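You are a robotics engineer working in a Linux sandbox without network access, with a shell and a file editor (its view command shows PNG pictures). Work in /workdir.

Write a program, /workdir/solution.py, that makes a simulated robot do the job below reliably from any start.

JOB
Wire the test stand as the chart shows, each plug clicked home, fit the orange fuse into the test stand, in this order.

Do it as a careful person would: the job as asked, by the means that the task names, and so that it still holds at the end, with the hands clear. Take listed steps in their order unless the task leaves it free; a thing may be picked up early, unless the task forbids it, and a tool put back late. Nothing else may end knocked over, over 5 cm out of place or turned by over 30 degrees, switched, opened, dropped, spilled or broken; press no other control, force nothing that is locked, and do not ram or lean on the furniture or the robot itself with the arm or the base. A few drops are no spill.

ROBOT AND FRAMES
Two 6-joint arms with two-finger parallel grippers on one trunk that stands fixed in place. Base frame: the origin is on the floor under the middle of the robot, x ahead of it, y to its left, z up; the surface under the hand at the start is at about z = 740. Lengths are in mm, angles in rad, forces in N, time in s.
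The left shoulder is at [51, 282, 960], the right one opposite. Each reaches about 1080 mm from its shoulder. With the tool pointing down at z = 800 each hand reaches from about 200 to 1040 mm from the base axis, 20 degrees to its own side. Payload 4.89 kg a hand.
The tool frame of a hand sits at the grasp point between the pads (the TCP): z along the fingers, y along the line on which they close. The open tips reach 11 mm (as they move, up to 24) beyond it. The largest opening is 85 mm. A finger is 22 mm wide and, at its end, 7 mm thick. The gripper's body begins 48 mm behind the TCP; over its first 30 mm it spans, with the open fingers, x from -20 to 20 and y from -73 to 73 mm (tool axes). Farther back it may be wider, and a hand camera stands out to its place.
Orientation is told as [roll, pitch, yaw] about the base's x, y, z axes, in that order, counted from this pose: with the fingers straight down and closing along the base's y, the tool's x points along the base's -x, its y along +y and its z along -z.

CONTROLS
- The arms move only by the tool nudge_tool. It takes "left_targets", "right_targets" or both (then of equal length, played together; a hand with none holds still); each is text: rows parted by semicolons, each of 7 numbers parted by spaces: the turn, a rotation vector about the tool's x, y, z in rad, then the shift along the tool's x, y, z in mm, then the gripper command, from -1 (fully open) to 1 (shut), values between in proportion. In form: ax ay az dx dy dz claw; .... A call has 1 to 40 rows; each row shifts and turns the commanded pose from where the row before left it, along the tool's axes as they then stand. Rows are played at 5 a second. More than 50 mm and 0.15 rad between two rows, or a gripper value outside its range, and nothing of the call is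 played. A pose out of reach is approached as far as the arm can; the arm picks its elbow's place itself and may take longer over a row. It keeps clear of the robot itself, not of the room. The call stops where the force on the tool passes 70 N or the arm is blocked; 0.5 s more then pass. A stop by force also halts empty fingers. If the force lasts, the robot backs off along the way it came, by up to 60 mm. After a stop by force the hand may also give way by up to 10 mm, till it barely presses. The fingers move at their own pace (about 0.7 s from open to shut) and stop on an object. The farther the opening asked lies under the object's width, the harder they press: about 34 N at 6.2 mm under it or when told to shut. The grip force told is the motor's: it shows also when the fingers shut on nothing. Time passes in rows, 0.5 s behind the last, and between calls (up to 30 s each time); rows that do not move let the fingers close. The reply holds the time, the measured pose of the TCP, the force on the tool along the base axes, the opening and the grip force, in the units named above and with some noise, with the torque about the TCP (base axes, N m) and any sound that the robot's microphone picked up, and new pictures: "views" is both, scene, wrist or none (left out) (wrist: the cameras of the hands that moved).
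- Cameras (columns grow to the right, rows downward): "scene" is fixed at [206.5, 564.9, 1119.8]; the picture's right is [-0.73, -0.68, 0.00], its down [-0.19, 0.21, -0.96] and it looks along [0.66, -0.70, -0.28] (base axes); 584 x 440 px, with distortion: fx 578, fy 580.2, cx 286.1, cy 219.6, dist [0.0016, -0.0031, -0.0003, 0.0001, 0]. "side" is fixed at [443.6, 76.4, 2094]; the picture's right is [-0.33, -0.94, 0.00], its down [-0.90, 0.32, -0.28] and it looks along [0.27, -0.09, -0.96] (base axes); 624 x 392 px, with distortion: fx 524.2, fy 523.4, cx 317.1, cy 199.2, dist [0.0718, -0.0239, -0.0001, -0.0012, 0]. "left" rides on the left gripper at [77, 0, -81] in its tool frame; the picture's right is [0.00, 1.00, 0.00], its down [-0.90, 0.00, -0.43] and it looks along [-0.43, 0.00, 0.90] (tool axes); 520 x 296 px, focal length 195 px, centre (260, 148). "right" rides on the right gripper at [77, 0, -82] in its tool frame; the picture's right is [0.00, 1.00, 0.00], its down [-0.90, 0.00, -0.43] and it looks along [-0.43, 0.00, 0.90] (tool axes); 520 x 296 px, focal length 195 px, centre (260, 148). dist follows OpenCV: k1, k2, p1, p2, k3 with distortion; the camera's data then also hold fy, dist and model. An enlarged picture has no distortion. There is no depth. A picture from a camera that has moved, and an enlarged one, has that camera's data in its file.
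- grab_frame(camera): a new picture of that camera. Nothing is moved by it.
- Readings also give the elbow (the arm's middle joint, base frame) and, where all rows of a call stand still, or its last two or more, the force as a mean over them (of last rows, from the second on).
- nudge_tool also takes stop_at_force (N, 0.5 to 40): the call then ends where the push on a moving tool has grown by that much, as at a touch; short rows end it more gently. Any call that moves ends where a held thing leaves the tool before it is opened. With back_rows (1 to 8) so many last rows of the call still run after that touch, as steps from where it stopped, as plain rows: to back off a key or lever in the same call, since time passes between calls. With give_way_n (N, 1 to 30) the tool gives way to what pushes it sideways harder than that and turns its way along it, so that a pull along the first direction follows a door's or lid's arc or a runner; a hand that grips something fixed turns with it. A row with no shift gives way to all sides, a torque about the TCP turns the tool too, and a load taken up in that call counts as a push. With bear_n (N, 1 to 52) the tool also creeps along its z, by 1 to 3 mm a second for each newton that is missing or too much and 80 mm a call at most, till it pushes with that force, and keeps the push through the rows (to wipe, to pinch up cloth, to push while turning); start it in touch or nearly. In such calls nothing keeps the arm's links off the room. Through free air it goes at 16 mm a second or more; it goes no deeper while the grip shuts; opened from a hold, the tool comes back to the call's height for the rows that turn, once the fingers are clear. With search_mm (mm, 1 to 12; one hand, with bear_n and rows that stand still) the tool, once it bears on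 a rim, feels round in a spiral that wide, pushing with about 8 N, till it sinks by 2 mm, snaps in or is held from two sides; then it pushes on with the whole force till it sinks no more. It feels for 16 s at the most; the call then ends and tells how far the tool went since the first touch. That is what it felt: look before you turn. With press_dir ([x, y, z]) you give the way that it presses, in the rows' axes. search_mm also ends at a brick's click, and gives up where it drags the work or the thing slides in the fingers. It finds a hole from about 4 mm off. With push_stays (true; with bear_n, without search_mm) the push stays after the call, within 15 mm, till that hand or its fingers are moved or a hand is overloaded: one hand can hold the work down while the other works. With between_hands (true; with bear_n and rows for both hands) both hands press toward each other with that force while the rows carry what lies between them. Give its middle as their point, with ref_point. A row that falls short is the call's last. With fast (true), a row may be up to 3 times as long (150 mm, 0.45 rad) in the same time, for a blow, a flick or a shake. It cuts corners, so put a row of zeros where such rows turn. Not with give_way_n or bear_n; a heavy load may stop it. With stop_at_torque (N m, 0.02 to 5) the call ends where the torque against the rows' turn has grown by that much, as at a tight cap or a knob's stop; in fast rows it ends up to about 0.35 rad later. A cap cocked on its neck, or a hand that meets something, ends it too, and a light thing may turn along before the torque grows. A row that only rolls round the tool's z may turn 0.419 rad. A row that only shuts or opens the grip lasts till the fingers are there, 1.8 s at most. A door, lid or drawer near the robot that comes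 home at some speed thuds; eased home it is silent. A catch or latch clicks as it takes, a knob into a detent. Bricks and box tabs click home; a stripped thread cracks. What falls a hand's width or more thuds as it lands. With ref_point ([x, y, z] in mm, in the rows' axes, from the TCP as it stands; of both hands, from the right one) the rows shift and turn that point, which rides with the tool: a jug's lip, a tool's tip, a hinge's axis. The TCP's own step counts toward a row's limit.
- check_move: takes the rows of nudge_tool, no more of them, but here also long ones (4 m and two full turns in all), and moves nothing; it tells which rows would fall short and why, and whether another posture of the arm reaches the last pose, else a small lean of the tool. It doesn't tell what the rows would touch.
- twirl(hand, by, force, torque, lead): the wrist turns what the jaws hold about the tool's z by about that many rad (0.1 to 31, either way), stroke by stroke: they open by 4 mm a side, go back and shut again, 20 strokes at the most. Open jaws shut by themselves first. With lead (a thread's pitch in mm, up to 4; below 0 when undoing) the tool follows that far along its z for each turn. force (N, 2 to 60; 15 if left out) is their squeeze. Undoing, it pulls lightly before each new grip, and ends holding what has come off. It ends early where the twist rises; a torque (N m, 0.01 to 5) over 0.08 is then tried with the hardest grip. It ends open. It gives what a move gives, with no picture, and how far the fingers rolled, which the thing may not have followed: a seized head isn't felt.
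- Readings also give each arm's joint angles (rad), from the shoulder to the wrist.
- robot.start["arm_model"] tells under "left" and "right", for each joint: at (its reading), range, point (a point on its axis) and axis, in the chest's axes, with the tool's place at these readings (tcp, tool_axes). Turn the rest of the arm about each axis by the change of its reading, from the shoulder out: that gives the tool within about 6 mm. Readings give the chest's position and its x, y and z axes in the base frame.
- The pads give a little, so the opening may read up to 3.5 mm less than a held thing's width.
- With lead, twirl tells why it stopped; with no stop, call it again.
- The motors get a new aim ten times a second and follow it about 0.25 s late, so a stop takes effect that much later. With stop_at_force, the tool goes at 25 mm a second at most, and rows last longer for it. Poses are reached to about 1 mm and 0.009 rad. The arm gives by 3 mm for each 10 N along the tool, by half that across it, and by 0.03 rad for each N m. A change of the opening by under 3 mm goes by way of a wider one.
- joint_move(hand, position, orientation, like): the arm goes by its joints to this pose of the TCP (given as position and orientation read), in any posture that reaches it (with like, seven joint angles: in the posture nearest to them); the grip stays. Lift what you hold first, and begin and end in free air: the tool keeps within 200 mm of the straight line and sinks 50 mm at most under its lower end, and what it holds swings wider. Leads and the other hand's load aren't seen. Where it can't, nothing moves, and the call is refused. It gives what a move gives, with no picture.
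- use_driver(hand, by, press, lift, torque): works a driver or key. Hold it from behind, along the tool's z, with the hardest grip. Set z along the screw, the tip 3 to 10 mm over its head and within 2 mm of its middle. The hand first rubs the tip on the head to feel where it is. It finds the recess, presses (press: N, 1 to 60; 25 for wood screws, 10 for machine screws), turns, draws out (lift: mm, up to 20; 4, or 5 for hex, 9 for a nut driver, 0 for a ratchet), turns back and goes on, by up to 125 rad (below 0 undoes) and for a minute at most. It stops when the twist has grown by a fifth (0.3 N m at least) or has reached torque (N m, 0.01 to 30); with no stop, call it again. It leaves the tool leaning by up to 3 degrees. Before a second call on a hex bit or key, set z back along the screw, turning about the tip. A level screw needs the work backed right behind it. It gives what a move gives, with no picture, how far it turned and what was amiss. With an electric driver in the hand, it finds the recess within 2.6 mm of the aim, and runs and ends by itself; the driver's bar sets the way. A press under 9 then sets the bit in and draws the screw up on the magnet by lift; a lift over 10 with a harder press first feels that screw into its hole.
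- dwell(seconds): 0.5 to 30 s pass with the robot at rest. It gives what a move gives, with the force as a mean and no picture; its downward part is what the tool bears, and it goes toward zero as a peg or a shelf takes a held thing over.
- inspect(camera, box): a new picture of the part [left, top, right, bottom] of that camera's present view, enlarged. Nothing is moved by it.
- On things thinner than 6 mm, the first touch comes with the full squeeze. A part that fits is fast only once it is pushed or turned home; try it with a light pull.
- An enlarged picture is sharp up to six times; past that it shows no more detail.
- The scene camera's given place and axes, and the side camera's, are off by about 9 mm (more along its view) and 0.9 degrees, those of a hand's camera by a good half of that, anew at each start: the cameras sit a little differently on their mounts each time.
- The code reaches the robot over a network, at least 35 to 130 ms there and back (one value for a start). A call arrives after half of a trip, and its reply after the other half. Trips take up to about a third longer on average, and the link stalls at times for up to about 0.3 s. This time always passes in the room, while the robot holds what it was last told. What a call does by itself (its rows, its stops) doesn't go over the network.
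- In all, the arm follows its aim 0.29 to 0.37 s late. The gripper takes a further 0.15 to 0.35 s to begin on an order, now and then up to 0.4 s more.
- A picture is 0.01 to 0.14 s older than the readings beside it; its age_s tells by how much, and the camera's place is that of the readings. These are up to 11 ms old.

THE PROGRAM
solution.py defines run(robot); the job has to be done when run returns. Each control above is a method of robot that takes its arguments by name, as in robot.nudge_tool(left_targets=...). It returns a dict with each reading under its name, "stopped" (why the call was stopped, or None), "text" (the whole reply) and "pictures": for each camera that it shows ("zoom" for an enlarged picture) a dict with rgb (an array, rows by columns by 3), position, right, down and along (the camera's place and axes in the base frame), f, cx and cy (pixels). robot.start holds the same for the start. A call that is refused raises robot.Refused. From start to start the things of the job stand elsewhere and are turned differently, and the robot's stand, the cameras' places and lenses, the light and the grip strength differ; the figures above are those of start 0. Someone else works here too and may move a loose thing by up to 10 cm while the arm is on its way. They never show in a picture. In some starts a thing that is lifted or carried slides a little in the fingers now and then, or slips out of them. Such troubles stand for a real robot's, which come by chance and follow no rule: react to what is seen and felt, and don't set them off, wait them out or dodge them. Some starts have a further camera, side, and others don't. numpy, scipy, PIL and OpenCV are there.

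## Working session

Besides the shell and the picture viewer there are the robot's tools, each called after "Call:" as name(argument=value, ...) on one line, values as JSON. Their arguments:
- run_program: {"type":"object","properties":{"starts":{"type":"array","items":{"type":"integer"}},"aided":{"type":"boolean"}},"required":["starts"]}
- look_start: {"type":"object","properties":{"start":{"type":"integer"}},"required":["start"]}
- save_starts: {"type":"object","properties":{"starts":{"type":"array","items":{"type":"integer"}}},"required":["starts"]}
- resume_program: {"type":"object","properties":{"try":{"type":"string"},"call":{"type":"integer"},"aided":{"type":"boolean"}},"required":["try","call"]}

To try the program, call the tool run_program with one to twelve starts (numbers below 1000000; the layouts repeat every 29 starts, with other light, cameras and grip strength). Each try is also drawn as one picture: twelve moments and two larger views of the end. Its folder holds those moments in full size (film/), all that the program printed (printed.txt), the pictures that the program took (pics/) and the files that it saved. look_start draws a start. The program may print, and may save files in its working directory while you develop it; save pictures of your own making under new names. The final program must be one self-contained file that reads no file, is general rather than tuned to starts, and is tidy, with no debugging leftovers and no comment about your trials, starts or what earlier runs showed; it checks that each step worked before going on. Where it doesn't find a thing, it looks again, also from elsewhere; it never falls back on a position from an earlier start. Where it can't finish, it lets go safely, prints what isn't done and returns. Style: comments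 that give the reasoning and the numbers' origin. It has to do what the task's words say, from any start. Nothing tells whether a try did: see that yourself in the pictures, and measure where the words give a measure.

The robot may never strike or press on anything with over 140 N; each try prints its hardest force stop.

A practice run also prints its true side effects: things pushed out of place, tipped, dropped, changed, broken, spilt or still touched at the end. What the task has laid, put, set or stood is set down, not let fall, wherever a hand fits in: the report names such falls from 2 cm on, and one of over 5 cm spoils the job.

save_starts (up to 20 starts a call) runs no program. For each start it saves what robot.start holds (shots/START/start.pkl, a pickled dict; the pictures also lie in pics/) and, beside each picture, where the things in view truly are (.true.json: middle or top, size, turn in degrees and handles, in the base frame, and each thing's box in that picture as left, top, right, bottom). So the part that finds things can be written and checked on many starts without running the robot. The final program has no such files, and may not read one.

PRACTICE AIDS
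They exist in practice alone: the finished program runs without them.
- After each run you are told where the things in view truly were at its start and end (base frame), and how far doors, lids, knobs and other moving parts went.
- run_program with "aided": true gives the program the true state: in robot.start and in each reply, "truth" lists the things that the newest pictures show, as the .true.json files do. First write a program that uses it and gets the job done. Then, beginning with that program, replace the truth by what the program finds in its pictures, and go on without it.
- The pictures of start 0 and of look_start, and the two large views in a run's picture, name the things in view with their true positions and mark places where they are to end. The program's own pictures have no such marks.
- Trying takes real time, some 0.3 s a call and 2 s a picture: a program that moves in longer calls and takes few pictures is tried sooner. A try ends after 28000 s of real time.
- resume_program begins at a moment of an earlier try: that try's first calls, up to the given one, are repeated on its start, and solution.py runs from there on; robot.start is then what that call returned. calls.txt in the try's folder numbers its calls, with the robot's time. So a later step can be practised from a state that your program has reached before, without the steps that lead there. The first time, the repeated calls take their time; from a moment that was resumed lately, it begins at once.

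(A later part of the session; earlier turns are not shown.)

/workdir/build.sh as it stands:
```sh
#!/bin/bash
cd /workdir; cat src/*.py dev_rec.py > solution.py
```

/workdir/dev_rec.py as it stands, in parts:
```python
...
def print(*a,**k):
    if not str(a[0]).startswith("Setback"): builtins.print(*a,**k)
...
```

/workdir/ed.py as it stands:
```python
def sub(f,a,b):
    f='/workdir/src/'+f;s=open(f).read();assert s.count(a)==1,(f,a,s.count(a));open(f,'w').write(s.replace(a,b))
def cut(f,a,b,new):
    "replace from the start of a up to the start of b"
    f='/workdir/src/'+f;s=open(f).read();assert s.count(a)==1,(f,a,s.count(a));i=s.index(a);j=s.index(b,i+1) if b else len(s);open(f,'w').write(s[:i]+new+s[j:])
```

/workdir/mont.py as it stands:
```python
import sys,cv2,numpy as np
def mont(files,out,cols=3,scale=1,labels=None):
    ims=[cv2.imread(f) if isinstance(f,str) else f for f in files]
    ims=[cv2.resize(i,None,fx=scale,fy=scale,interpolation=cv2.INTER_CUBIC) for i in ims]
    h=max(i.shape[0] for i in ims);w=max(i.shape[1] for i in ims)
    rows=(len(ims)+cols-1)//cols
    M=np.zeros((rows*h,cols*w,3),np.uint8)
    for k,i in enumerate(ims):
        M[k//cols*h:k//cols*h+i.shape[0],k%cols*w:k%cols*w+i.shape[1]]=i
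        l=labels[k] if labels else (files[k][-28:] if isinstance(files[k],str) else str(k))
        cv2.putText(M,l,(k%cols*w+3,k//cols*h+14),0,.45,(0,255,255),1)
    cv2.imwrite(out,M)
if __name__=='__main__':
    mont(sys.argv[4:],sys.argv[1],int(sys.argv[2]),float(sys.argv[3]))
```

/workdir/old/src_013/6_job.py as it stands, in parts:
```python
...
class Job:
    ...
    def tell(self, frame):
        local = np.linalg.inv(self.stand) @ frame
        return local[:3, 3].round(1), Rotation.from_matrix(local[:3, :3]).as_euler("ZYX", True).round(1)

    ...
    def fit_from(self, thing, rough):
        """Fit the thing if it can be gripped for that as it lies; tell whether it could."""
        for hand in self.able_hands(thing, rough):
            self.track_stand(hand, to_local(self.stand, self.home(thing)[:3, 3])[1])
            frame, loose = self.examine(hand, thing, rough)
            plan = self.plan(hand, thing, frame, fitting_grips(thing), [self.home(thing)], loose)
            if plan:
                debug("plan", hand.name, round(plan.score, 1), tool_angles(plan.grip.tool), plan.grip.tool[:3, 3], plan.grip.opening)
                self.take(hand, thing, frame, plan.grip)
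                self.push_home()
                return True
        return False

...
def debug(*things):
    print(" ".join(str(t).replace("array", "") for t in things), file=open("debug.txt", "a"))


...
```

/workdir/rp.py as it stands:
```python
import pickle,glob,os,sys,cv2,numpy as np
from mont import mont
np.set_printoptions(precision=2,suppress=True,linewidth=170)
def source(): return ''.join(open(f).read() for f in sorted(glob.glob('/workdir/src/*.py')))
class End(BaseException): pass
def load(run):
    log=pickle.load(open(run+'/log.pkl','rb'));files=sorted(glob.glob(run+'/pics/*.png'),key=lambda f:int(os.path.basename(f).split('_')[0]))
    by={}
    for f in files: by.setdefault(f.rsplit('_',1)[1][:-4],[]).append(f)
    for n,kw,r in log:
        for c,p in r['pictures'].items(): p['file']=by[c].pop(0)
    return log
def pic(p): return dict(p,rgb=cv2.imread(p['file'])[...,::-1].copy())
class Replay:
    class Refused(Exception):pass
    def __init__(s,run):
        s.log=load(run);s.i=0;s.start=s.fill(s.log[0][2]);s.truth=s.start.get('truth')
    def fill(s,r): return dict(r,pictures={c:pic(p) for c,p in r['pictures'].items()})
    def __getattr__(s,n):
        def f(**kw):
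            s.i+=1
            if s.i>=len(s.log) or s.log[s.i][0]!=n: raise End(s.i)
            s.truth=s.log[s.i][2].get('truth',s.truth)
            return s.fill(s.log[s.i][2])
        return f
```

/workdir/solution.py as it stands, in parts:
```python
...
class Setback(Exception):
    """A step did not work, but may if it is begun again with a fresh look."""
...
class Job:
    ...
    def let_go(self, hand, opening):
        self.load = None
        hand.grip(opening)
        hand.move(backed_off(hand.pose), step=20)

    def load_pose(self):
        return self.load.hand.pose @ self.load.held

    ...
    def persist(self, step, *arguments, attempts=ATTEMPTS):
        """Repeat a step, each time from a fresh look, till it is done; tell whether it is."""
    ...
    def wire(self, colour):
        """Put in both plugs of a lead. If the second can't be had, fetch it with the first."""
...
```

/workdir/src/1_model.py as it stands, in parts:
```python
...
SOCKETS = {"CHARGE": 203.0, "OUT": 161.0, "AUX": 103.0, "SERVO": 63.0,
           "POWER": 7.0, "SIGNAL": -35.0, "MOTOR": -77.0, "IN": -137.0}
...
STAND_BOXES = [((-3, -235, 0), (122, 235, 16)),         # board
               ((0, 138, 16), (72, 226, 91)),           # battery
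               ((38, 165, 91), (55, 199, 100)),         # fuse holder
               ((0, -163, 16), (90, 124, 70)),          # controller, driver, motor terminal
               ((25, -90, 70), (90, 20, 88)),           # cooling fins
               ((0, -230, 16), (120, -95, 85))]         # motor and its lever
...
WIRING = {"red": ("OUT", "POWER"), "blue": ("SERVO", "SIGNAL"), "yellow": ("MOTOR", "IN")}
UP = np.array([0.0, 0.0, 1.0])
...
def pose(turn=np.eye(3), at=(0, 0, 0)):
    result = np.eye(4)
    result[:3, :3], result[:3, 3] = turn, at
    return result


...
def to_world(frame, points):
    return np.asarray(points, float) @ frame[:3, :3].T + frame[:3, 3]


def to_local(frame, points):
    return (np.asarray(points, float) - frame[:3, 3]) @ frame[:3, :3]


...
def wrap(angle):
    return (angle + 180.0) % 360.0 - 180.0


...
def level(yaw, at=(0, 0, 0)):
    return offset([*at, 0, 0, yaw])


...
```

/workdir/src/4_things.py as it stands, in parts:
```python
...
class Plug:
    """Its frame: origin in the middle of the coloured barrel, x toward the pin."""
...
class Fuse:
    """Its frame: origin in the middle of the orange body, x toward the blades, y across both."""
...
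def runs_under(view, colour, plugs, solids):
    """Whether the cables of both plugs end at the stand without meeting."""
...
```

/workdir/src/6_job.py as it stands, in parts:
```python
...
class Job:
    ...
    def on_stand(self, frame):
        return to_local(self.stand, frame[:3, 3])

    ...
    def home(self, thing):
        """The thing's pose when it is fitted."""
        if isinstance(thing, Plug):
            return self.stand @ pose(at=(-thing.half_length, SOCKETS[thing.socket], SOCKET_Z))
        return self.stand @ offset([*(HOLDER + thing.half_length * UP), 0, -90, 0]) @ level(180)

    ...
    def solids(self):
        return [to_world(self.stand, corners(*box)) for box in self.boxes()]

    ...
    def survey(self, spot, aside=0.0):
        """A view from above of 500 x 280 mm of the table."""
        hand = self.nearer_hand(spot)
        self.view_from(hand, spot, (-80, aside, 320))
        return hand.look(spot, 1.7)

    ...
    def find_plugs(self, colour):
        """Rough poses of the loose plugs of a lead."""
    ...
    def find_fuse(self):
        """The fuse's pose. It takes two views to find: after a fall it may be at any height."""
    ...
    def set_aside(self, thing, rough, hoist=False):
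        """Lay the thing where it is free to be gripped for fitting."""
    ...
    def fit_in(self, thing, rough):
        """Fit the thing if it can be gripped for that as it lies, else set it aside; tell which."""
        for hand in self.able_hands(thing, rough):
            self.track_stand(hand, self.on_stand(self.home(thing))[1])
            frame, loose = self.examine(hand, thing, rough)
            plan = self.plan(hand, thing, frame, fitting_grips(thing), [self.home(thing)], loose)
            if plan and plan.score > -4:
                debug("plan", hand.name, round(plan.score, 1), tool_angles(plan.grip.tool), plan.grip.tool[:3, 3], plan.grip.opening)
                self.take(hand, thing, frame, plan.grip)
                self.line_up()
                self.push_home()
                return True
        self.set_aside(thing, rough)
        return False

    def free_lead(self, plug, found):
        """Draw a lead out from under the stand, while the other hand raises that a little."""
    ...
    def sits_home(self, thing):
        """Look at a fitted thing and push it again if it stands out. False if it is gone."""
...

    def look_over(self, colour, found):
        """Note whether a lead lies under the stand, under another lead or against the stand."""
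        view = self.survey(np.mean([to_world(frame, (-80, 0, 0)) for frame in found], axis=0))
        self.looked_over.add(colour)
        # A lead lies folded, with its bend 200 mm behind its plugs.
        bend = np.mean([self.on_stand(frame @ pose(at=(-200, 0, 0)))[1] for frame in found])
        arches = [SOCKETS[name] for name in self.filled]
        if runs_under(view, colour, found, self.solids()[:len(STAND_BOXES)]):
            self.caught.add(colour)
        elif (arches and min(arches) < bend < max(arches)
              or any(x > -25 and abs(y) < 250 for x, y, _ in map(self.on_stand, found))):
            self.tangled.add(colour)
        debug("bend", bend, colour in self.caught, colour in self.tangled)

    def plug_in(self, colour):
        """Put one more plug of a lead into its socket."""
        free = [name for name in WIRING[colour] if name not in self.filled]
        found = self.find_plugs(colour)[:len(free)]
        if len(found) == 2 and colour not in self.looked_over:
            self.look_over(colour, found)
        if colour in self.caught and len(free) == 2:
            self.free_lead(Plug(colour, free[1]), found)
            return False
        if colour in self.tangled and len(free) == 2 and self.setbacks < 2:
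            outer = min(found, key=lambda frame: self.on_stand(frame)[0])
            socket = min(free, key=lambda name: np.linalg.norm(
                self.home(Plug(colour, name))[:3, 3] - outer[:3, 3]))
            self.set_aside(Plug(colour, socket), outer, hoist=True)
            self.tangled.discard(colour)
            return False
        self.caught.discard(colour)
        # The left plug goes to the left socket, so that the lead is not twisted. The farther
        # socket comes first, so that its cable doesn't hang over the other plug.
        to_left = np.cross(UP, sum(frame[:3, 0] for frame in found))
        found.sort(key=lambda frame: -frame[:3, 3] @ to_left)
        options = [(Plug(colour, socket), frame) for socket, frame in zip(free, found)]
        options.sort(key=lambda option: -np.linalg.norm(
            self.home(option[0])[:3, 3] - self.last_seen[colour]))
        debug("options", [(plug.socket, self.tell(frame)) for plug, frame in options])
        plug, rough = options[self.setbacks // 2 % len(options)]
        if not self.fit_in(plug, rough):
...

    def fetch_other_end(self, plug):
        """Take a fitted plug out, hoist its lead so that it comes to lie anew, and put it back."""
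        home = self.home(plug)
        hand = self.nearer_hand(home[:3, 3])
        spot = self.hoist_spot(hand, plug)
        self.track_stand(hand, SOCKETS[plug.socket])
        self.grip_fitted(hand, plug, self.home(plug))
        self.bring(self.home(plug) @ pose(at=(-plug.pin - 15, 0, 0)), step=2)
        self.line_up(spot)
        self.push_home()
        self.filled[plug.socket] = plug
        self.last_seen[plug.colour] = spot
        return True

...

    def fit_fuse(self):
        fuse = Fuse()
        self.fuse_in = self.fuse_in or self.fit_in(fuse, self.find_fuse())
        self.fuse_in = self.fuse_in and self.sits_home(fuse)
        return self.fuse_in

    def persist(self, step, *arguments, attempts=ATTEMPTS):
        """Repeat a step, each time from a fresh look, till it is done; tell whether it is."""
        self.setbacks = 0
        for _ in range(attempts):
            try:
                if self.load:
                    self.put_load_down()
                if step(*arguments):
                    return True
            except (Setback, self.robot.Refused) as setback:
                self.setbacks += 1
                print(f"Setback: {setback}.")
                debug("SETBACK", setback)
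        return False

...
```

View /workdir/v/m.png

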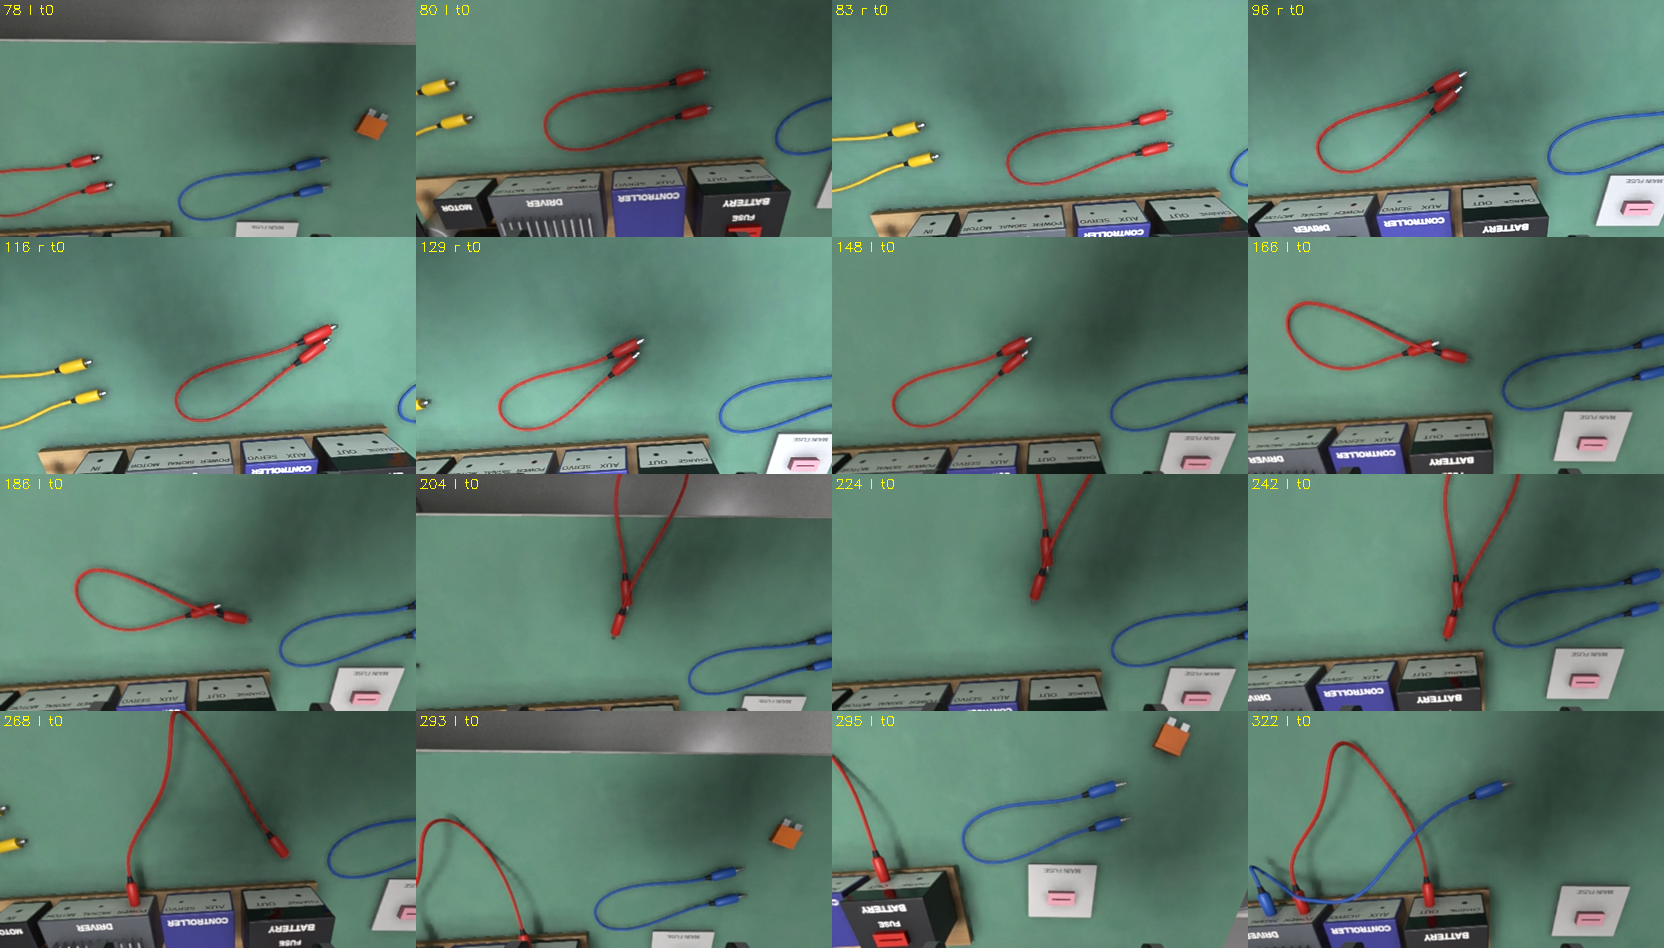

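```bash
cd /workdir && python3 - <<'EOF'
from ed import *
f='6_job.py'
cut(f,'    def look_over(self, colour, found):','    def fetch_other_end','''    def look_over(self, colour, found):
        """Note whether a lead runs under the stand, or would get wound round another lead."""
        view = self.survey(np.mean([to_world(frame, (-80, 0, 0)) for frame in found], axis=0))
        self.looked_over.add(colour)
        if runs_under(view, colour, found, self.solids()[:len(STAND_BOXES)]):
            self.caught.add(colour)
        ys = [self.on_stand(frame)[1] for frame in found] + [SOCKETS[n] for n in WIRING[colour]]
        if any(min(ys) < SOCKETS[name] < max(ys) for name in self.filled):
            self.tangled.add(colour)
        debug("bend", colour in self.caught, colour in self.tangled)

    def lay_anew(self, colour, found):
        """Hoist a lead by its outer plug, after a setback by the other, and lay it out."""
        rough = sorted(found, key=lambda frame: self.on_stand(frame)[0])[self.setbacks % len(found)]
        socket = min(WIRING[colour], key=lambda name: abs(SOCKETS[name] - self.on_stand(rough)[1]))
        self.set_aside(Plug(colour, socket), rough, hoist=True)
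        self.tangled.discard(colour)

    def next_plug(self, colour, found, free):
        """The plug to go in next, with its rough pose."""
        # The left plug goes to the left socket, so that the lead is not twisted. The farther
        # socket comes first, so that its cable doesn't hang over the other plug.
        to_left = np.cross(UP, sum(frame[:3, 0] for frame in found))
        found = sorted(found, key=lambda frame: -frame[:3, 3] @ to_left)
        options = [(Plug(colour, socket), frame) for socket, frame in zip(free, found)]
        options.sort(key=lambda option: -np.linalg.norm(
            self.home(option[0])[:3, 3] - self.last_seen[colour]))
        debug("options", [(plug.socket, self.tell(frame)) for plug, frame in options])
        return options[self.setbacks // 2 % len(options)]

    def plug_in(self, colour):
        """Put one more plug of a lead into its socket, or bring the lead to where it can be."""
        free = [name for name in WIRING[colour] if name not in self.filled]
        found = self.find_plugs(colour)[:len(free)]
        if len(found) == 2 and colour not in self.looked_over:
            self.look_over(colour, found)
        if len(free) == 2 and colour in self.caught:
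            self.free_lead(Plug(colour, free[1]), found)
            return False
        self.caught.discard(colour)
        if len(free) == 2 and colour in self.tangled and self.setbacks < 2:
            self.lay_anew(colour, found)
            return False
        plug, rough = self.next_plug(colour, found, free)
        if self.fit_in(plug, rough):
            self.filled[plug.socket] = plug
            self.last_seen[colour] = (rough[:3, 3] + to_world(self.home(plug), (-100, 0, 0))) / 2
            return True
        if len(free) == 2:
            self.lay_anew(colour, found)
        else:
            self.set_aside(plug, rough)
        return False

''')
sub(f,'''        """Fit the thing if it can be gripped for that as it lies, else set it aside; tell which."""''','''        """Fit the thing if it can be gripped for that as it lies; tell whether it could."""''')
sub(f,'''        self.set_aside(thing, rough)
        return False

    def free_lead''','''        return False

    def free_lead''')
cut(f,'    def fit_fuse(self):','    def persist','''    def fit_fuse(self):
        fuse = Fuse()
        if not self.fuse_in:
            rough = self.find_fuse()
            self.fuse_in = self.fit_in(fuse, rough)
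            if not self.fuse_in:
                self.set_aside(fuse, rough)
        self.fuse_in = self.fuse_in and self.sits_home(fuse)
        return self.fuse_in

''')
EOF
sed -n '/def examine/,/def free_spots/p' src/6_job.py; grep -l "slipped" runs/0[12]*/debug.txt | while read f; do echo $f; grep "^stopped" $f | sed 's/[][()]//g; s/  */ /g' | cut -c1-200; done
```

```text
    def examine(self, hand, thing, rough):
        """The thing's exact pose and the loose points round it, from three close views."""
        middle = rough[:3, 3]
        x, y, _ = self.on_stand(rough)
        aside = 60 * np.sign(y) * (x > -10)         # beside the stand, look past it
        aside += (0, 35, -35)[self.setbacks % 3]    # after a setback, from elsewhere
        views = []
        for back, side in ((50, 75), (150, 0), (50, -75)):
            self.view_from(hand, middle, (-back, side + aside, 210))
            views.append(hand.look(middle, 2.4))
        if isinstance(thing, Plug):
            heights = self.table + thing.rest_height + np.array([0, 5, 10, 16, 24, 33])
            guesses = sorted(detect(thing, views, self.solids(), middle, (55, 55), heights),
                             key=lambda frame: np.linalg.norm(frame[:2, 3] - middle[:2]))[:1]
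        else:
            middle = locate_fuse(views, self.stand, middle, (55, 55))
            guesses = [] if middle is None else orient_fuse(views, middle)
        if not guesses:
            raise Setback(f"the {thing.name} is no longer where it was seen")
        frame, quality = measure(thing, views, guesses, self.table)
        debug("examine", thing.name, self.tell(frame), round(quality, 2), self.error(thing, frame))
        if quality < 0.45:
            raise Setback(f"the {thing.name} was not seen clearly")
        return frame, obstacles(thing, frame, views, self.solids(), self.table)

    def free_spots(self, wanted):
runs/010_start16/debug.txt
stopped stopped in row 24 left hand: the held thing left the tool; the commanded pose is now the measured one 0.2
stopped stopped in row 14 left hand: the held thing left the tool; the commanded pose is now the measured one 0.2
runs/014_start2/debug.txt
stopped stopped in row 26 left hand: the held thing left the tool; the commanded pose is now the measured one 0.0 -21.4, 313.4, 131.1, 179.9, 52.8, 0. 
stopped stopped in row 26 left hand: the held thing left the tool; the commanded pose is now the measured one 0.1 -132.3, 493.9, 139. , 134.8, 1.7, -0.3
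runs/014_start3/debug.txt
stopped False 0.0 -128.9, 420.9, 138.9, 135. , 1.3, 0.2
stopped stopped in row 28 left hand: the held thing left the tool; the commanded pose is now the measured one 0.1 -5.6, 265.4, 134.9, -169.5, 64.6, 0. 
runs/014_start37/debug.txt
stopped stopped in row 13 left hand: the held thing left the tool; the commanded pose is now the measured one 0.0 -118.2, 482. , 136. , 135.9, 3.5, 0.1
stopped stopped in row 22 left hand: the held thing left the tool; the commanded pose is now the measured one 0.0 -107. , 415. , 136.1, 168.2, 31.2, -0.1
stopped stopped in row 30 left hand: the held thing left the tool; the commanded pose is now the measured one 0.0 17.6, 260.8, 136.3, -150.2, 66.5, 0. 
runs/014_start54/debug.txt
stopped stopped in row 4 left hand: the held thing left the tool; the commanded pose is now the measured one 0.0 -24.6, 121.9, 17.1, -141.3, -0. , 0.4
runs/021_start21/debug.txt
stopped stopped in row 19 left hand: the held thing left the tool; the commanded pose is now the measured one 0.0 -146.4, 433.5, 55.3, 137.2, 1.2, 0.4
runs/024_start31/debug.txt
stopped stopped in row 7 left hand: the held thing left the tool; the commanded pose is now the measured one 0.3 -130.8, 493.9, 56.1, 179.7, 1.7, -0.1
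```

```bash
cd /workdir && ./build.sh && cat > drop.txt <<'EOF'

import random
_cf=Job.carry_fuse;_br=Job.bring
def carry_fuse(self,goal):
    if goal[2,3]-self.table<90 or not self.drops: return _cf(self,goal)
    def bring(*frames,**o):
        del self.bring
        d=self.drops.pop(0)
        k=[i for i,f in enumerate(frames) if np.linalg.norm((f[:3,3]-goal[:3,3])[:2])>=d][-1]
        _br(self,*frames[:k+1],**o)
        debug('DROP',len(self.robot.log)-1,d,self.tell(self.load_pose()))
        h=self.load.hand;self.last_seen['orange']=self.load_pose()[:3,3];self.let_go(h,45)
        self.setbacks=-1
        raise Setback('dropped')
    self.bring=bring
    return _cf(self,goal)
Job.carry_fuse=carry_fuse
def do(self):
    rnd=random.Random(int(self.left.pose[0,3]*10+self.left.gains[0]*1e6))
    self.drops=[rnd.choice([0,10,20,35,50,70,95]) for _ in range(3)]
    self.persist(self.get_bearings,attempts=4);self.persist(self.clear_fuse);self.wire('red')
    n=9
    while True:
        n=len(self.drops)
        if self.persist(self.fit_fuse,attempts=7) or len(self.drops)==n: break
Job.do=do
EOF
cat drop.txt >> solution.py
```

```text
(no output)
```

Call:
run_program(starts=[44,45,46,48,50,53,55,57], aided=true)

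```text
start 44: the program ran to its end; ended at 953 s after 477 calls; force stops 0; side effects: none; picture: runs/027_start44/film.png
truly, at the start (base frame, mm): red patch lead middle [800.0, -145.0, 743.0]; red patch plug middle [766.0, -41.0, 746.0], turned -177.0 degrees; red patch plug middle [806.0, -36.0, 746.0], turned 12.0 degrees; blue patch lead middle [730.0, 218.0, 743.0]; blue patch plug middle [723.0, 329.0, 746.0], turned -1.0 degrees; blue patch plug middle [763.0, 324.0, 746.0], turned 171.0 degrees; yellow patch lead middle [840.0, -373.0, 743.0]; yellow patch plug middle [765.0, -294.0, 746.0], turned -170.0 degrees; yellow patch plug middle [799.0, -272.0, 746.0], turned -155.0 degrees; test stand middle [913.0, -59.0, 790.0], turned -91.0 degrees
truly, at the end (base frame, mm): red patch lead middle [740.0, 29.0, 763.0]; red patch plug middle [841.0, 102.0, 782.0], turned 63.0 degrees; red patch plug middle [838.0, -52.0, 782.0], turned 93.0 degrees; blue patch lead middle [730.0, 218.0, 743.0]; blue patch plug middle [723.0, 329.0, 746.0], turned -1.0 degrees; blue patch plug middle [763.0, 324.0, 746.0], turned 171.0 degrees; yellow patch lead middle [840.0, -373.0, 743.0]; yellow patch plug middle [765.0, -294.0, 746.0], turned -170.0 degrees; yellow patch plug middle [799.0, -272.0, 746.0], turned -155.0 degrees; test stand middle [913.0, -59.0, 790.0], turned -91.0 degrees
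Not done: no plug is in the socket SERVO.
Not done: no plug is in the socket SIGNAL.
Not done: no plug is in the socket MOTOR.
Not done: no plug is in the socket IN.
Not done: the orange fuse is not fitted.
real 1090 cpu 116

start 45: the program ran to its end; ended at 1186 s after 659 calls; force stops 0; side effects: none; picture: runs/027_start45/film.png
truly, at the start (base frame, mm): red patch lead middle [737.0, -130.0, 743.0]; red patch plug middle [723.0, -22.0, 746.0], turned 172.0 degrees; red patch plug middle [763.0, -24.0, 746.0], turned 1.0 degrees; blue patch lead middle [831.0, 178.0, 743.0]; blue patch plug middle [745.0, 248.0, 746.0], turned -141.0 degrees; blue patch plug middle [776.0, 273.0, 746.0], turned -146.0 degrees; yellow patch lead middle [765.0, -441.0, 743.0]; yellow patch plug middle [739.0, -335.0, 746.0], turned 161.0 degrees; yellow patch plug middle [779.0, -333.0, 746.0], turned 175.0 degrees; test stand middle [889.0, -97.0, 790.0], turned -92.0 degrees; orange fuse middle [717.0, 309.0, 745.0], turned 84.0 degrees
truly, at the end (base frame, mm): red patch lead middle [717.0, -8.0, 762.0]; red patch plug middle [819.0, 65.0, 782.0], turned 14.0 degrees; red patch plug middle [815.0, -89.0, 782.0], turned 88.0 degrees; blue patch lead middle [831.0, 178.0, 743.0]; blue patch plug middle [745.0, 248.0, 747.0], turned -141.0 degrees; blue patch plug middle [776.0, 273.0, 746.0], turned -147.0 degrees; yellow patch lead middle [765.0, -441.0, 743.0]; yellow patch plug middle [739.0, -335.0, 746.0], turned 161.0 degrees; yellow patch plug middle [779.0, -333.0, 746.0], turned 175.0 degrees; test stand middle [889.0, -97.0, 790.0], turned -92.0 degrees
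Not done: no plug is in the socket SERVO.
Not done: no plug is in the socket SIGNAL.
Not done: no plug is in the socket MOTOR.
Not done: no plug is in the socket IN.
Not done: the orange fuse is not fitted.
real 1346 cpu 94

start 46: the program ran to its end; ended at 703 s after 348 calls; force stops 0; side effects: none; picture: runs/027_start46/film.png
truly, at the start (base frame, mm): red patch lead middle [755.0, -213.0, 744.0]; red patch plug middle [715.0, -111.0, 746.0], turned -170.0 degrees; red patch plug middle [754.0, -103.0, 746.0], turned -169.0 degrees; blue patch lead middle [743.0, 133.0, 743.0]; blue patch plug middle [727.0, 243.0, 746.0], turned 4.0 degrees; blue patch plug middle [767.0, 241.0, 746.0], turned 176.0 degrees; yellow patch lead middle [734.0, -393.0, 743.0]; yellow patch plug middle [733.0, -284.0, 746.0], turned -14.0 degrees; yellow patch plug middle [803.0, -300.0, 746.0], turned 154.0 degrees; test stand middle [890.0, -121.0, 790.0], turned -89.0 degrees; orange fuse middle [723.0, 299.0, 745.0], turned 128.0 degrees; fuse board middle [893.0, 203.0, 748.0], turned -61.0 degrees
truly, at the end (base frame, mm): red patch lead middle [714.0, -40.0, 763.0]; red patch plug middle [814.0, 38.0, 782.0], turned -80.0 degrees; red patch plug middle [815.0, -116.0, 782.0], turned 84.0 degrees; blue patch lead middle [743.0, 133.0, 743.0]; blue patch plug middle [727.0, 243.0, 746.0], turned 4.0 degrees; blue patch plug middle [767.0, 241.0, 746.0], turned 176.0 degrees; yellow patch lead middle [734.0, -393.0, 743.0]; yellow patch plug middle [733.0, -284.0, 747.0], turned -14.0 degrees; yellow patch plug middle [803.0, -300.0, 746.0], turned 154.0 degrees; test stand middle [890.0, -121.0, 790.0], turned -89.0 degrees
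Not done: no plug is in the socket SERVO.
Not done: no plug is in the socket SIGNAL.
Not done: no plug is in the socket MOTOR.
Not done: no plug is in the socket IN.
real 816 cpu 67

start 48: the program crashed; ended at 396 s after 188 calls; force stops 0; side effects: ts fuse is still touched; picture: runs/027_start48/film.png
truly, at the start (base frame, mm): red patch lead middle [829.0, -101.0, 743.0]; red patch plug middle [772.0, -9.0, 746.0], turned -160.0 degrees; red patch plug middle [808.0, 7.0, 746.0], turned -155.0 degrees; blue patch lead middle [710.0, 104.0, 743.0]; blue patch plug middle [709.0, 215.0, 746.0], turned -4.0 degrees; blue patch plug middle [748.0, 208.0, 746.0], turned 168.0 degrees; yellow patch lead middle [776.0, -390.0, 743.0]; yellow patch plug middle [776.0, -281.0, 746.0], turned 147.0 degrees; yellow patch plug middle [816.0, -289.0, 746.0], turned 161.0 degrees; test stand middle [913.0, -131.0, 790.0], turned -88.0 degrees; orange fuse middle [717.0, -13.0, 745.0], turned 81.0 degrees
truly, at the end (base frame, mm): red patch lead middle [745.0, -55.0, 767.0]; red patch plug middle [838.0, -129.0, 782.0], turned 92.0 degrees; red patch plug middle [830.0, 25.0, 782.0], turned 92.0 degrees; blue patch lead middle [710.0, 104.0, 743.0]; blue patch plug middle [709.0, 215.0, 746.0], turned -4.0 degrees; blue patch plug middle [748.0, 208.0, 746.0], turned 168.0 degrees; yellow patch lead middle [776.0, -390.0, 743.0]; yellow patch plug middle [776.0, -281.0, 746.0], turned 147.0 degrees; yellow patch plug middle [816.0, -289.0, 746.0], turned 161.0 degrees; test stand middle [912.0, -131.0, 790.0], turned -87.0 degrees; orange fuse middle [886.0, -38.0, 815.0], turned -167.0 degrees; wiring chart middle [1137.0, -24.0,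 873.0], turned -80.0 degrees; fuse board middle [919.0, 230.0, 748.0], turned -86.0 degrees
real 492 cpu 33
Traceback (most recent call last):
  File "solution.py", line 1568, in run
    try:_run(rec)
        ~~~~^^^^^
  File "solution.py", line 1537, in run
    job.do()
    ~~~~~~^^
  File "solution.py", line 1616, in do
    if self.persist(self.fit_fuse,attempts=7) or len(self.drops)==n: break
       ~~~~~~~~~~~~^^^^^^^^^^^^^^^^^^^^^^^^^^
  File "solution.py", line 1492, in persist
    if step(*arguments):
       ~~~~^^^^^^^^^^^^
  File "solution.py", line 1589, in g
    return f(self,*a)
  File "solution.py", line 1479, in fit_fuse
    self.fuse_in = self.fit_in(fuse, rough)
                   ~~~~~~~~~~~^^^^^^^^^^^^^
  File "solution.py", line 1304, in fit_in
    self.line_up()
    ~~~~~~~~~~~~^^
  File "solution.py", line 1241, in line_up
    self.carry(far, hoist_over)
    ~~~~~~~~~~^^^^^^^^^^^^^^^^^
  File "solution.py", line 1194, in carry
    return self.carry_fuse(goal)
           ~~~~~~~~~~~~~~~^^^^^^
  File "solution.py", line 1607, in carry_fuse
    return _cf(self,goal)
  File "solution.py", line 1217, in carry_fuse
    self.bring(start, *(self.over(tool, height) @ held for tool, height
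    ~~~~~~~~~~^^^^^^^^^^^^^^^^^^^^^^^^^^^^^^^^^^^^^^^^^^^^^^^^^^^^^^^^^
  File "solution.py", line 1600, in bring
    k=[i for i,f in enumerate(frames) if np.linalg.norm((f[:3,3]-goal[:3,3])[:2])>=d][-1]
      ~~~~~~~~~~~~~~~~~~~~~~~~~~~~~~~~~~~~~~~~~~~~~~~~~~~~~~~~~~~~~~~~~~~~~~~~~~~~~~~^^^^
IndexError: list index out of range

start 50: the program ran to its end; ended at 1026 s after 478 calls; force stops 0; side effects: none; picture: runs/027_start50/film.png
truly, at the start (base frame, mm): red patch lead middle [759.0, -122.0, 743.0]; red patch plug middle [762.0, -14.0, 746.0], turned 164.0 degrees; red patch plug middle [801.0, -22.0, 746.0], turned -7.0 degrees; blue patch lead middle [742.0, 183.0, 743.0]; blue patch plug middle [718.0, 291.0, 746.0], turned 8.0 degrees; blue patch plug middle [758.0, 293.0, 746.0], turned 180.0 degrees; yellow patch lead middle [764.0, -342.0, 743.0]; yellow patch plug middle [709.0, -249.0, 746.0], turned -179.0 degrees; yellow patch plug middle [747.0, -235.0, 746.0], turned -169.0 degrees; test stand middle [900.0, -29.0, 790.0], turned -89.0 degrees; orange fuse middle [646.0, 256.0, 745.0], turned 124.0 degrees
truly, at the end (base frame, mm): red patch lead middle [724.0, 54.0, 763.0]; red patch plug middle [824.0, 130.0, 782.0], turned 34.0 degrees; red patch plug middle [825.0, -24.0, 782.0], turned 97.0 degrees; blue patch lead middle [742.0, 183.0, 743.0]; blue patch plug middle [718.0, 291.0, 746.0], turned 8.0 degrees; blue patch plug middle [758.0, 293.0, 746.0], turned 180.0 degrees; yellow patch lead middle [764.0, -342.0, 743.0]; yellow patch plug middle [709.0, -249.0, 746.0], turned -179.0 degrees; yellow patch plug middle [747.0, -235.0, 746.0], turned -169.0 degrees; test stand middle [900.0, -29.0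, 790.0], turned -89.0 degrees
Not done: no plug is in the socket SERVO.
Not done: no plug is in the socket SIGNAL.
Not done: no plug is in the socket MOTOR.
Not done: no plug is in the socket IN.
Not done: the orange fuse is not fitted.
real 1102 cpu 129

start 53: the program ran to its end; ended at 785 s after 370 calls; force stops 0; side effects: none; picture: runs/027_start53/film.png
truly, at the start (base frame, mm): red patch lead middle [769.0, -173.0, 743.0]; red patch plug middle [742.0, -68.0, 746.0], turned 179.0 degrees; red patch plug middle [782.0, -65.0, 746.0], turned 8.0 degrees; blue patch lead middle [804.0, 215.0, 743.0]; blue patch plug middle [734.0, 301.0, 746.0], turned 35.0 degrees; blue patch plug middle [769.0, 320.0, 746.0], turned -153.0 degrees; yellow patch lead middle [699.0, -366.0, 743.0]; yellow patch plug middle [709.0, -258.0, 746.0], turned 146.0 degrees; yellow patch plug middle [747.0, -269.0, 746.0], turned 155.0 degrees; test stand middle [915.0, -50.0, 790.0], turned -92.0 degrees; orange fuse middle [884.0, 359.0, 745.0], turned 36.0 degrees
truly, at the end (base frame, mm): red patch lead middle [744.0, 41.0, 762.0]; red patch plug middle [847.0, 113.0, 782.0], turned 48.0 degrees; red patch plug middle [841.0, -41.0, 782.0], turned 80.0 degrees; blue patch lead middle [804.0, 215.0, 743.0]; blue patch plug middle [734.0, 301.0, 746.0], turned 35.0 degrees; blue patch plug middle [769.0, 320.0, 746.0], turned -153.0 degrees; yellow patch lead middle [699.0, -366.0, 743.0]; yellow patch plug middle [709.0, -258.0, 746.0], turned 146.0 degrees; yellow patch plug middle [747.0, -269.0, 746.0], turned 155.0 degrees; test stand middle [915.0, -50.0, 790.0], turned -92.0 degrees
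Not done: no plug is in the socket SERVO.
Not done: no plug is in the socket SIGNAL.
Not done: no plug is in the socket MOTOR.
Not done: no plug is in the socket IN.
real 907 cpu 76

start 55: the program ran to its end; ended at 530 s after 266 calls; force stops 0; side effects: none; picture: runs/027_start55/film.png
truly, at the start (base frame, mm): red patch lead middle [790.0, -185.0, 743.0]; red patch plug middle [726.0, -97.0, 746.0], turned 27.0 degrees; red patch plug middle [762.0, -79.0, 746.0], turned -157.0 degrees; blue patch lead middle [777.0, 155.0, 743.0]; blue patch plug middle [712.0, 244.0, 746.0], turned -155.0 degrees; blue patch plug middle [747.0, 262.0, 746.0], turned -152.0 degrees; yellow patch lead middle [796.0, -394.0, 743.0]; yellow patch plug middle [742.0, -300.0, 746.0], turned 20.0 degrees; yellow patch plug middle [780.0, -287.0, 746.0], turned -162.0 degrees; test stand middle [900.0, -55.0, 790.0], turned -86.0 degrees
truly, at the end (base frame, mm): red patch lead middle [720.0, 16.0, 762.0]; red patch plug middle [815.0, 99.0, 782.0], turned -80.0 degrees; red patch plug middle [826.0, -55.0, 782.0], turned 93.0 degrees; blue patch lead middle [777.0, 155.0, 743.0]; blue patch plug middle [712.0, 244.0, 746.0], turned -155.0 degrees; blue patch plug middle [747.0, 262.0, 747.0], turned 24.0 degrees; yellow patch lead middle [796.0, -394.0, 743.0]; yellow patch plug middle [742.0, -300.0, 746.0], turned 20.0 degrees; yellow patch plug middle [780.0, -287.0, 746.0], turned -162.0 degrees; test stand middle [901.0, -55.0, 790.0], turned -86.0 degrees
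Not done: no plug is in the socket SERVO.
Not done: no plug is in the socket SIGNAL.
Not done: no plug is in the socket MOTOR.
Not done: no plug is in the socket IN.
real 617 cpu 48

start 57: the program ran to its end; ended at 966 s after 473 calls; force stops 0; side effects: none; picture: runs/027_start57/film.png
truly, at the start (base frame, mm): red patch lead middle [742.0, -37.0, 743.0]; red patch plug middle [742.0, 72.0, 746.0], turned 165.0 degrees; red patch plug middle [782.0, 65.0, 746.0], turned -6.0 degrees; blue patch lead middle [769.0, 206.0, 743.0]; blue patch plug middle [715.0, 302.0, 746.0], turned 24.0 degrees; blue patch plug middle [753.0, 315.0, 746.0], turned -163.0 degrees; yellow patch lead middle [730.0, -333.0, 743.0]; yellow patch plug middle [710.0, -226.0, 746.0], turned 157.0 degrees; yellow patch plug middle [750.0, -226.0, 746.0], turned 172.0 degrees; test stand middle [885.0, 14.0, 790.0], turned -91.0 degrees
truly, at the end (base frame, mm): red patch lead middle [712.0, 101.0, 762.0]; red patch plug middle [813.0, 175.0, 782.0], turned 55.0 degrees; red patch plug middle [811.0, 21.0, 782.0], turned 90.0 degrees; blue patch lead middle [769.0, 206.0, 743.0]; blue patch plug middle [715.0, 302.0, 746.0], turned 24.0 degrees; blue patch plug middle [753.0, 315.0, 746.0], turned -163.0 degrees; yellow patch lead middle [730.0, -333.0, 743.0]; yellow patch plug middle [710.0, -226.0, 746.0], turned 157.0 degrees; yellow patch plug middle [750.0, -226.0, 746.0], turned 172.0 degrees; test stand middle [885.0, 14.0, 790.0], turned -91.0 degrees
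Not done: no plug is in the socket SERVO.
Not done: no plug is in the socket SIGNAL.
Not done: no plug is in the socket MOTOR.
Not done: no plug is in the socket IN.
Not done: the orange fuse is not fitted.
real 1078 cpu 91
```

```bash
cd /workdir; for s in 44 45 46 48 50 53 55 57; do echo "-- $s"; sed -n '/^DROP/,$p' runs/027_start$s/debug.txt | grep "DROP\|examine\|SETBACK\|aside\|rake \|gap" | grep -v "SETBACK dropped" | sed 's/[][()]//g; s/  */ /g; s/orange fuse/F/; s/\([0-9]\)\.[0-9]*/\1/g; s/ ,/,/g; s/^examine F \([^ ]* [^ ]* [^ ]* [^ ]* [^ ]* [^ ]*\).*/ex \1/' | uniq | cut -c1-80 | awk '{printf "%s | ", $0} END {print ""}' | sed 's/DROP/\nDROP/g' | cut -c1-520; done
```

```text
-- 44

DROP 137 0 45, 183, 143, -88, 89, 91 | ex 66, 94, 85, -81, 1, -89 | ex 65, 93, 86, -81, 1, -89 | SETBACK the fingers have no room round the F | ex 65, 93, 86, -82, -0, -88 | ex 66, 94, 84, 97, -2, 89 | ex 65, 93, 86, -82, -0, -88 | SETBACK the fingers have no room round the F | ex 65, 93, 86, -82, 1, -90 | ex 66, 94, 85, -82, 0, -89 | ex 65, 93, 85, -82, 0, -90 | SETBACK the fingers have no room round the F | ex 65, 93, 86, -81, 1, -89 | ex 66, 94, 85, -81, 1, -89 | ex 65, 93, 86, -81, 1, -89 | SETBACK the fingers 
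-- 45

DROP 164 70 11, 251, 136, 179, 70, -0 | ex 79, 459, 7, 108, -22, -0 | ex 78, 459, 8, 109, -22, -1 | aside left 4 180 42 0 9 -0 21 42 -130, 495, 4, 180, 1, 0  | SETBACK the F has moved | ex 79, 459, 4, 108, 1, 0 | ex 78, 459, 7, 108, -22, 0 | aside left 3 180 -15 0 -3 -0 23 42 -130, 495, 4, 180, 1, 0  | ex -129, 495, 4, -0, 1, 0 | ex -128, 495, 4, -0, 1, 0 | aside left 5 0 -0 0 0 0 19 42 -127, 420, 4, 135, 1, -0  | SETBACK the F is no longer where it was seen | ex -125, 419, 4, 135, 1, 0 | 
DROP 276 95 -20, 269, 111, 161, 53, 0  | ex -0, 274, 6, -172, 5, -14 | ex -0, 275, 7, -172, 3, -14 | aside left -1 90 28 0 3 -6 24 35 -130, 495, 4, 180, 1, 0  | SETBACK the F is no longer where it was seen | ex -131, 497, 4, -178, 1, -0 | 
DROP 340 35 27, 216, 137, 179, 80, -0 | SETBACK the F is no longer where it was seen | ex 44, 216, 97, 179, 4, -2 | SETBACK the F is no longer where it was seen | ex 44, 216, 97, 178, 4, -1 | SETBACK the F is no longer where it was seen | ex 44, 215, 97, 178, 22, -5 | SETBACK the F is no longer where it was seen | 
-- 46

DROP 144 35 21, 212, 138, 170, 77, 1 | ex 38, 219, 97, 160, 5, 0 | ex 38, 219, 97, 161, 7, -3 | aside left 0 90 -0 0 3 -0 21 42 -130, 495, 4, 180, 1, 0  | SETBACK the F slipped out of the fingers | ex -161, 490, 4, -159, 1, -0 | ex -161, 491, 4, -158, 1, -0 | 
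DROP 198 50 14, 233, 139, -177, 76, -0 | ex 66, 412, 4, 115, 1, 0 | aside left 6 180 -0 0 -0 -0 19 42 -130, 495, 4, -180, 1, 0  | ex -129, 497, 4, 179, 1, 0 | ex -129, 497, 4, 179, 1, -0 | 
DROP 252 70 10, 250, 135, 179, 70, -0 | ex 96, 259, 4, -134, 1, 0 | aside left -12 90 42 0 3 -18 23 35 -130, 495, 4, -180, 1, 0  | ex -134, 495, 4, 1, 1, 0 | ex -134, 495, 4, 2, 1, -0 | aside left 5 0 -0 0 0 0 19 42 -145, 420, 4, 135, 1, 0  | ex -144, 420, 4, 134, 1, 0 | gap F -0 -0 0 1 -0 1 0 | 
-- 48

DROP 163 0 47, 182, 139, 77, 89, -102 | ex 37, 98, 77, -77, 17, 2 | ex 38, 98, 77, -77, 17, 2 | 
-- 50

DROP 136 20 28, 217, 138, -179, 80, 0 | ex 27, 197, 101, 145, 30, 1 | ex 27, 197, 102, 145, 29, 2 | aside left 0 0 -0 0 9 0 21 42 -130, 495, 4, 180, 1, 0  | ex -129, 495, 4, 179, 1, -0 | ex -129, 495, 4, 179, 1, 0 | SETBACK the F slipped out of the fingers | ex 167, 284, 4, 14, 1, -0 | ex 167, 282, 4, -165, 1, -0 | SETBACK the fingers have no room round the F | ex 167, 284, 4, 14, 1, -0 | ex 167, 282, 4, -167, 1, 0 | SETBACK the fingers have no room round the F | ex 167, 284, 4, 14, 1, -0 | ex 167, 283, 4, 14, 1, -
-- 53

DROP 138 50 18, 230, 137, 172, 74, 0  | ex 73, 254, 4, -10, 1, 0 | aside left -3 90 -0 0 3 -0 21 35 -130, 495, 4, 135, 1, 0  | SETBACK the F has moved | ex 73, 254, 4, -10, 1, 0 | ex 73, 253, 4, -10, 1, 0 | aside left -4 -90 -0 0 3 -0 21 35 -130, 495, 4, 135, 1, 0  | ex -130, 496, 4, 135, 1, 0 | ex -131, 496, 4, 135, 1, 0 | 
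DROP 212 10 37, 196, 139, 176, 84, -0 | ex 14, 199, 96, -1, -1, 0 | ex 14, 199, 96, -2, 3, -1 | ex 16, 199, 96, -0, -4, 3 | aside left 1 0 -0 0 0 0 23 42 -130, 495, 4, 180, 1, 0  | ex -128, 495, 4, 179, 1, 0 | ex -128, 495, 4, 180, 1, 0 | aside left 6 180 -0 0 -0 -0 19 42 -173, 433, 4, 180, 1, 0  | ex -173, 433, 4, -178, 1, 0 | ex -175, 433, 4, -179, 1, 0 | 
DROP 304 0 47, 182, 139, 100, 89, -79 | ex 69, 181, 98, 179, -12, 1 | ex 69, 181, 99, 175, -20, 6 | aside left -1 180 15 0 3 -0 25 42 -130, 495, 4, 135, 1, 0  | ex -130, 498, 4, 135, 1, 0 | ex -129, 498, 4, 135, 1, 0 | gap F -0 0 0 1 0 1 0 | 
-- 55

DROP 118 95 30, 283, 133, -139, 60, 0 | ex -54, 452, 4, 173, 1, -0 | ex -54, 452, 4, 173, 1, 0 | aside left 6 180 -0 0 -0 -0 19 42 -129, 495, 4, 180, 1, 0  | ex -130, 495, 4, 179, 1, -0 | ex -129, 495, 4, 179, 1, -0 | 
DROP 172 70 10, 250, 135, -179, 70, 1  | ex 49, 383, 4, -88, 1, 0 | ex 50, 383, 4, -88, 1, 0 | 
DROP 198 95 43, 286, 112, -139, 51, 0 | ex 106, 387, 4, 121, 1, 0 | ex 106, 387, 4, 122, 1, -0 | aside left 6 180 -0 0 -0 -0 19 42 -129, 495, 4, -180, 1, 0  | ex -129, 496, 4, -179, 1, -0 | ex -129, 495, 4, -179, 1, -0 | gap F -0 -0 0 0 0 0 0 | 
-- 57

DROP 131 50 20, 234, 137, 179, 75, -0 | ex 48, 393, 4, 129, 1, -0 | ex 48, 393, 4, 129, 1, 0 | aside left 6 0 -0 0 0 0 19 42 -130, 495, 4, 180, 1, 0  | ex -132, 495, 4, 178, 1, -0 | ex -132, 496, 4, 178, 1, -0 | 
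DROP 185 0 43, 180, 141, 55, 89, -123 | ex 43, 190, 118, 106, -62, 73 | ex 43, 190, 118, 108, -62, 71 | aside left -0 0 42 180 12 0 -20 44 -130, 495, 4, 180, 1, 180  | SETBACK the F slipped out of the fingers | ex 141, 160, 14, 90, -1, -53 | SETBACK the F is no longer where it was seen | ex 141, 160, 15, -88, 0, 55 | ex 141, 160, 15, -88, 1, 56 | SETBACK the F is no longer where it was seen | ex 141, 160, 14, 90, 0, -55 | ex 141, 160, 14, 92, -3, -54 | SETBACK the F is no longer where it was seen | ex 141, 159, 14,
```

```bash
cd /workdir && cat > t21.py <<'EOF'
from rp import *
ims=[];lab=[]
for s in (44,45,50,57):
    log=load(f'runs/027_start{s}')
    c=[(i,list(r['pictures'].values())[0]) for i,(n,kw,r) in enumerate(log) if n=='inspect']
    c=[(i,p) for i,p in c if 2.3<p['f']/195<2.5][-6:]
    for i,p in c[:1]+c[-3:]: ims.append(cv2.convertScaleAbs(cv2.imread(p['file']),alpha=1.2));lab.append(f'{s} {i}')
mont(ims,'v/m.png',4,.75,lab)
EOF
python3 t21.py; grep -h "^stopped" runs/027*/debug.txt | sed 's/[][()]//g; s/  */ /g' | cut -c1-30,100-200; python3 - <<'EOF'
import glob,json,numpy as np
from rp import *
exec(source())
R=[]
for s in range(29):
    TT=[t for f in glob.glob(f'shots/{s}/pics/*.true.json') for t in json.load(open(f))['things']]
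    T=[t for t in TT if t['name']=='test stand'][0];S=level(T['yaw']+90,T['centre'])@pose(at=(-60,0,-50))
    C=[t for t in TT if 'chart' in t['name']]
    if C: R.append([*to_local(S,C[0]['centre']),wrap(C[0]['yaw']-T['yaw'])]);c=C[0]
R=np.array(R);print(len(R),R.min(0),R.max(0),c)
EOF
```

```text
stopped stopped in row 18 leftasured one 0.1 -119.7, 466.9, 55.1, 132.1, 0.7, -0.2
stopped stopped in row 5 left sured one 0.1 -129.2, 494.5, 18.2, 179.9, 1.9, -0.1
stopped False 0.0 10.9, 251.9,
stopped stopped in row 3 left sured one 0.0 27.4, 189.4, 129.3, -176.5, -89.1, -4.6Traceback (most recent call last):
  File "<stdin>", line 10, in <module>
    return umr_minimum(a, axis, None, out, keepdims, initial, where)
ValueError: zero-size array to reduction operation minimum which has no identity
```

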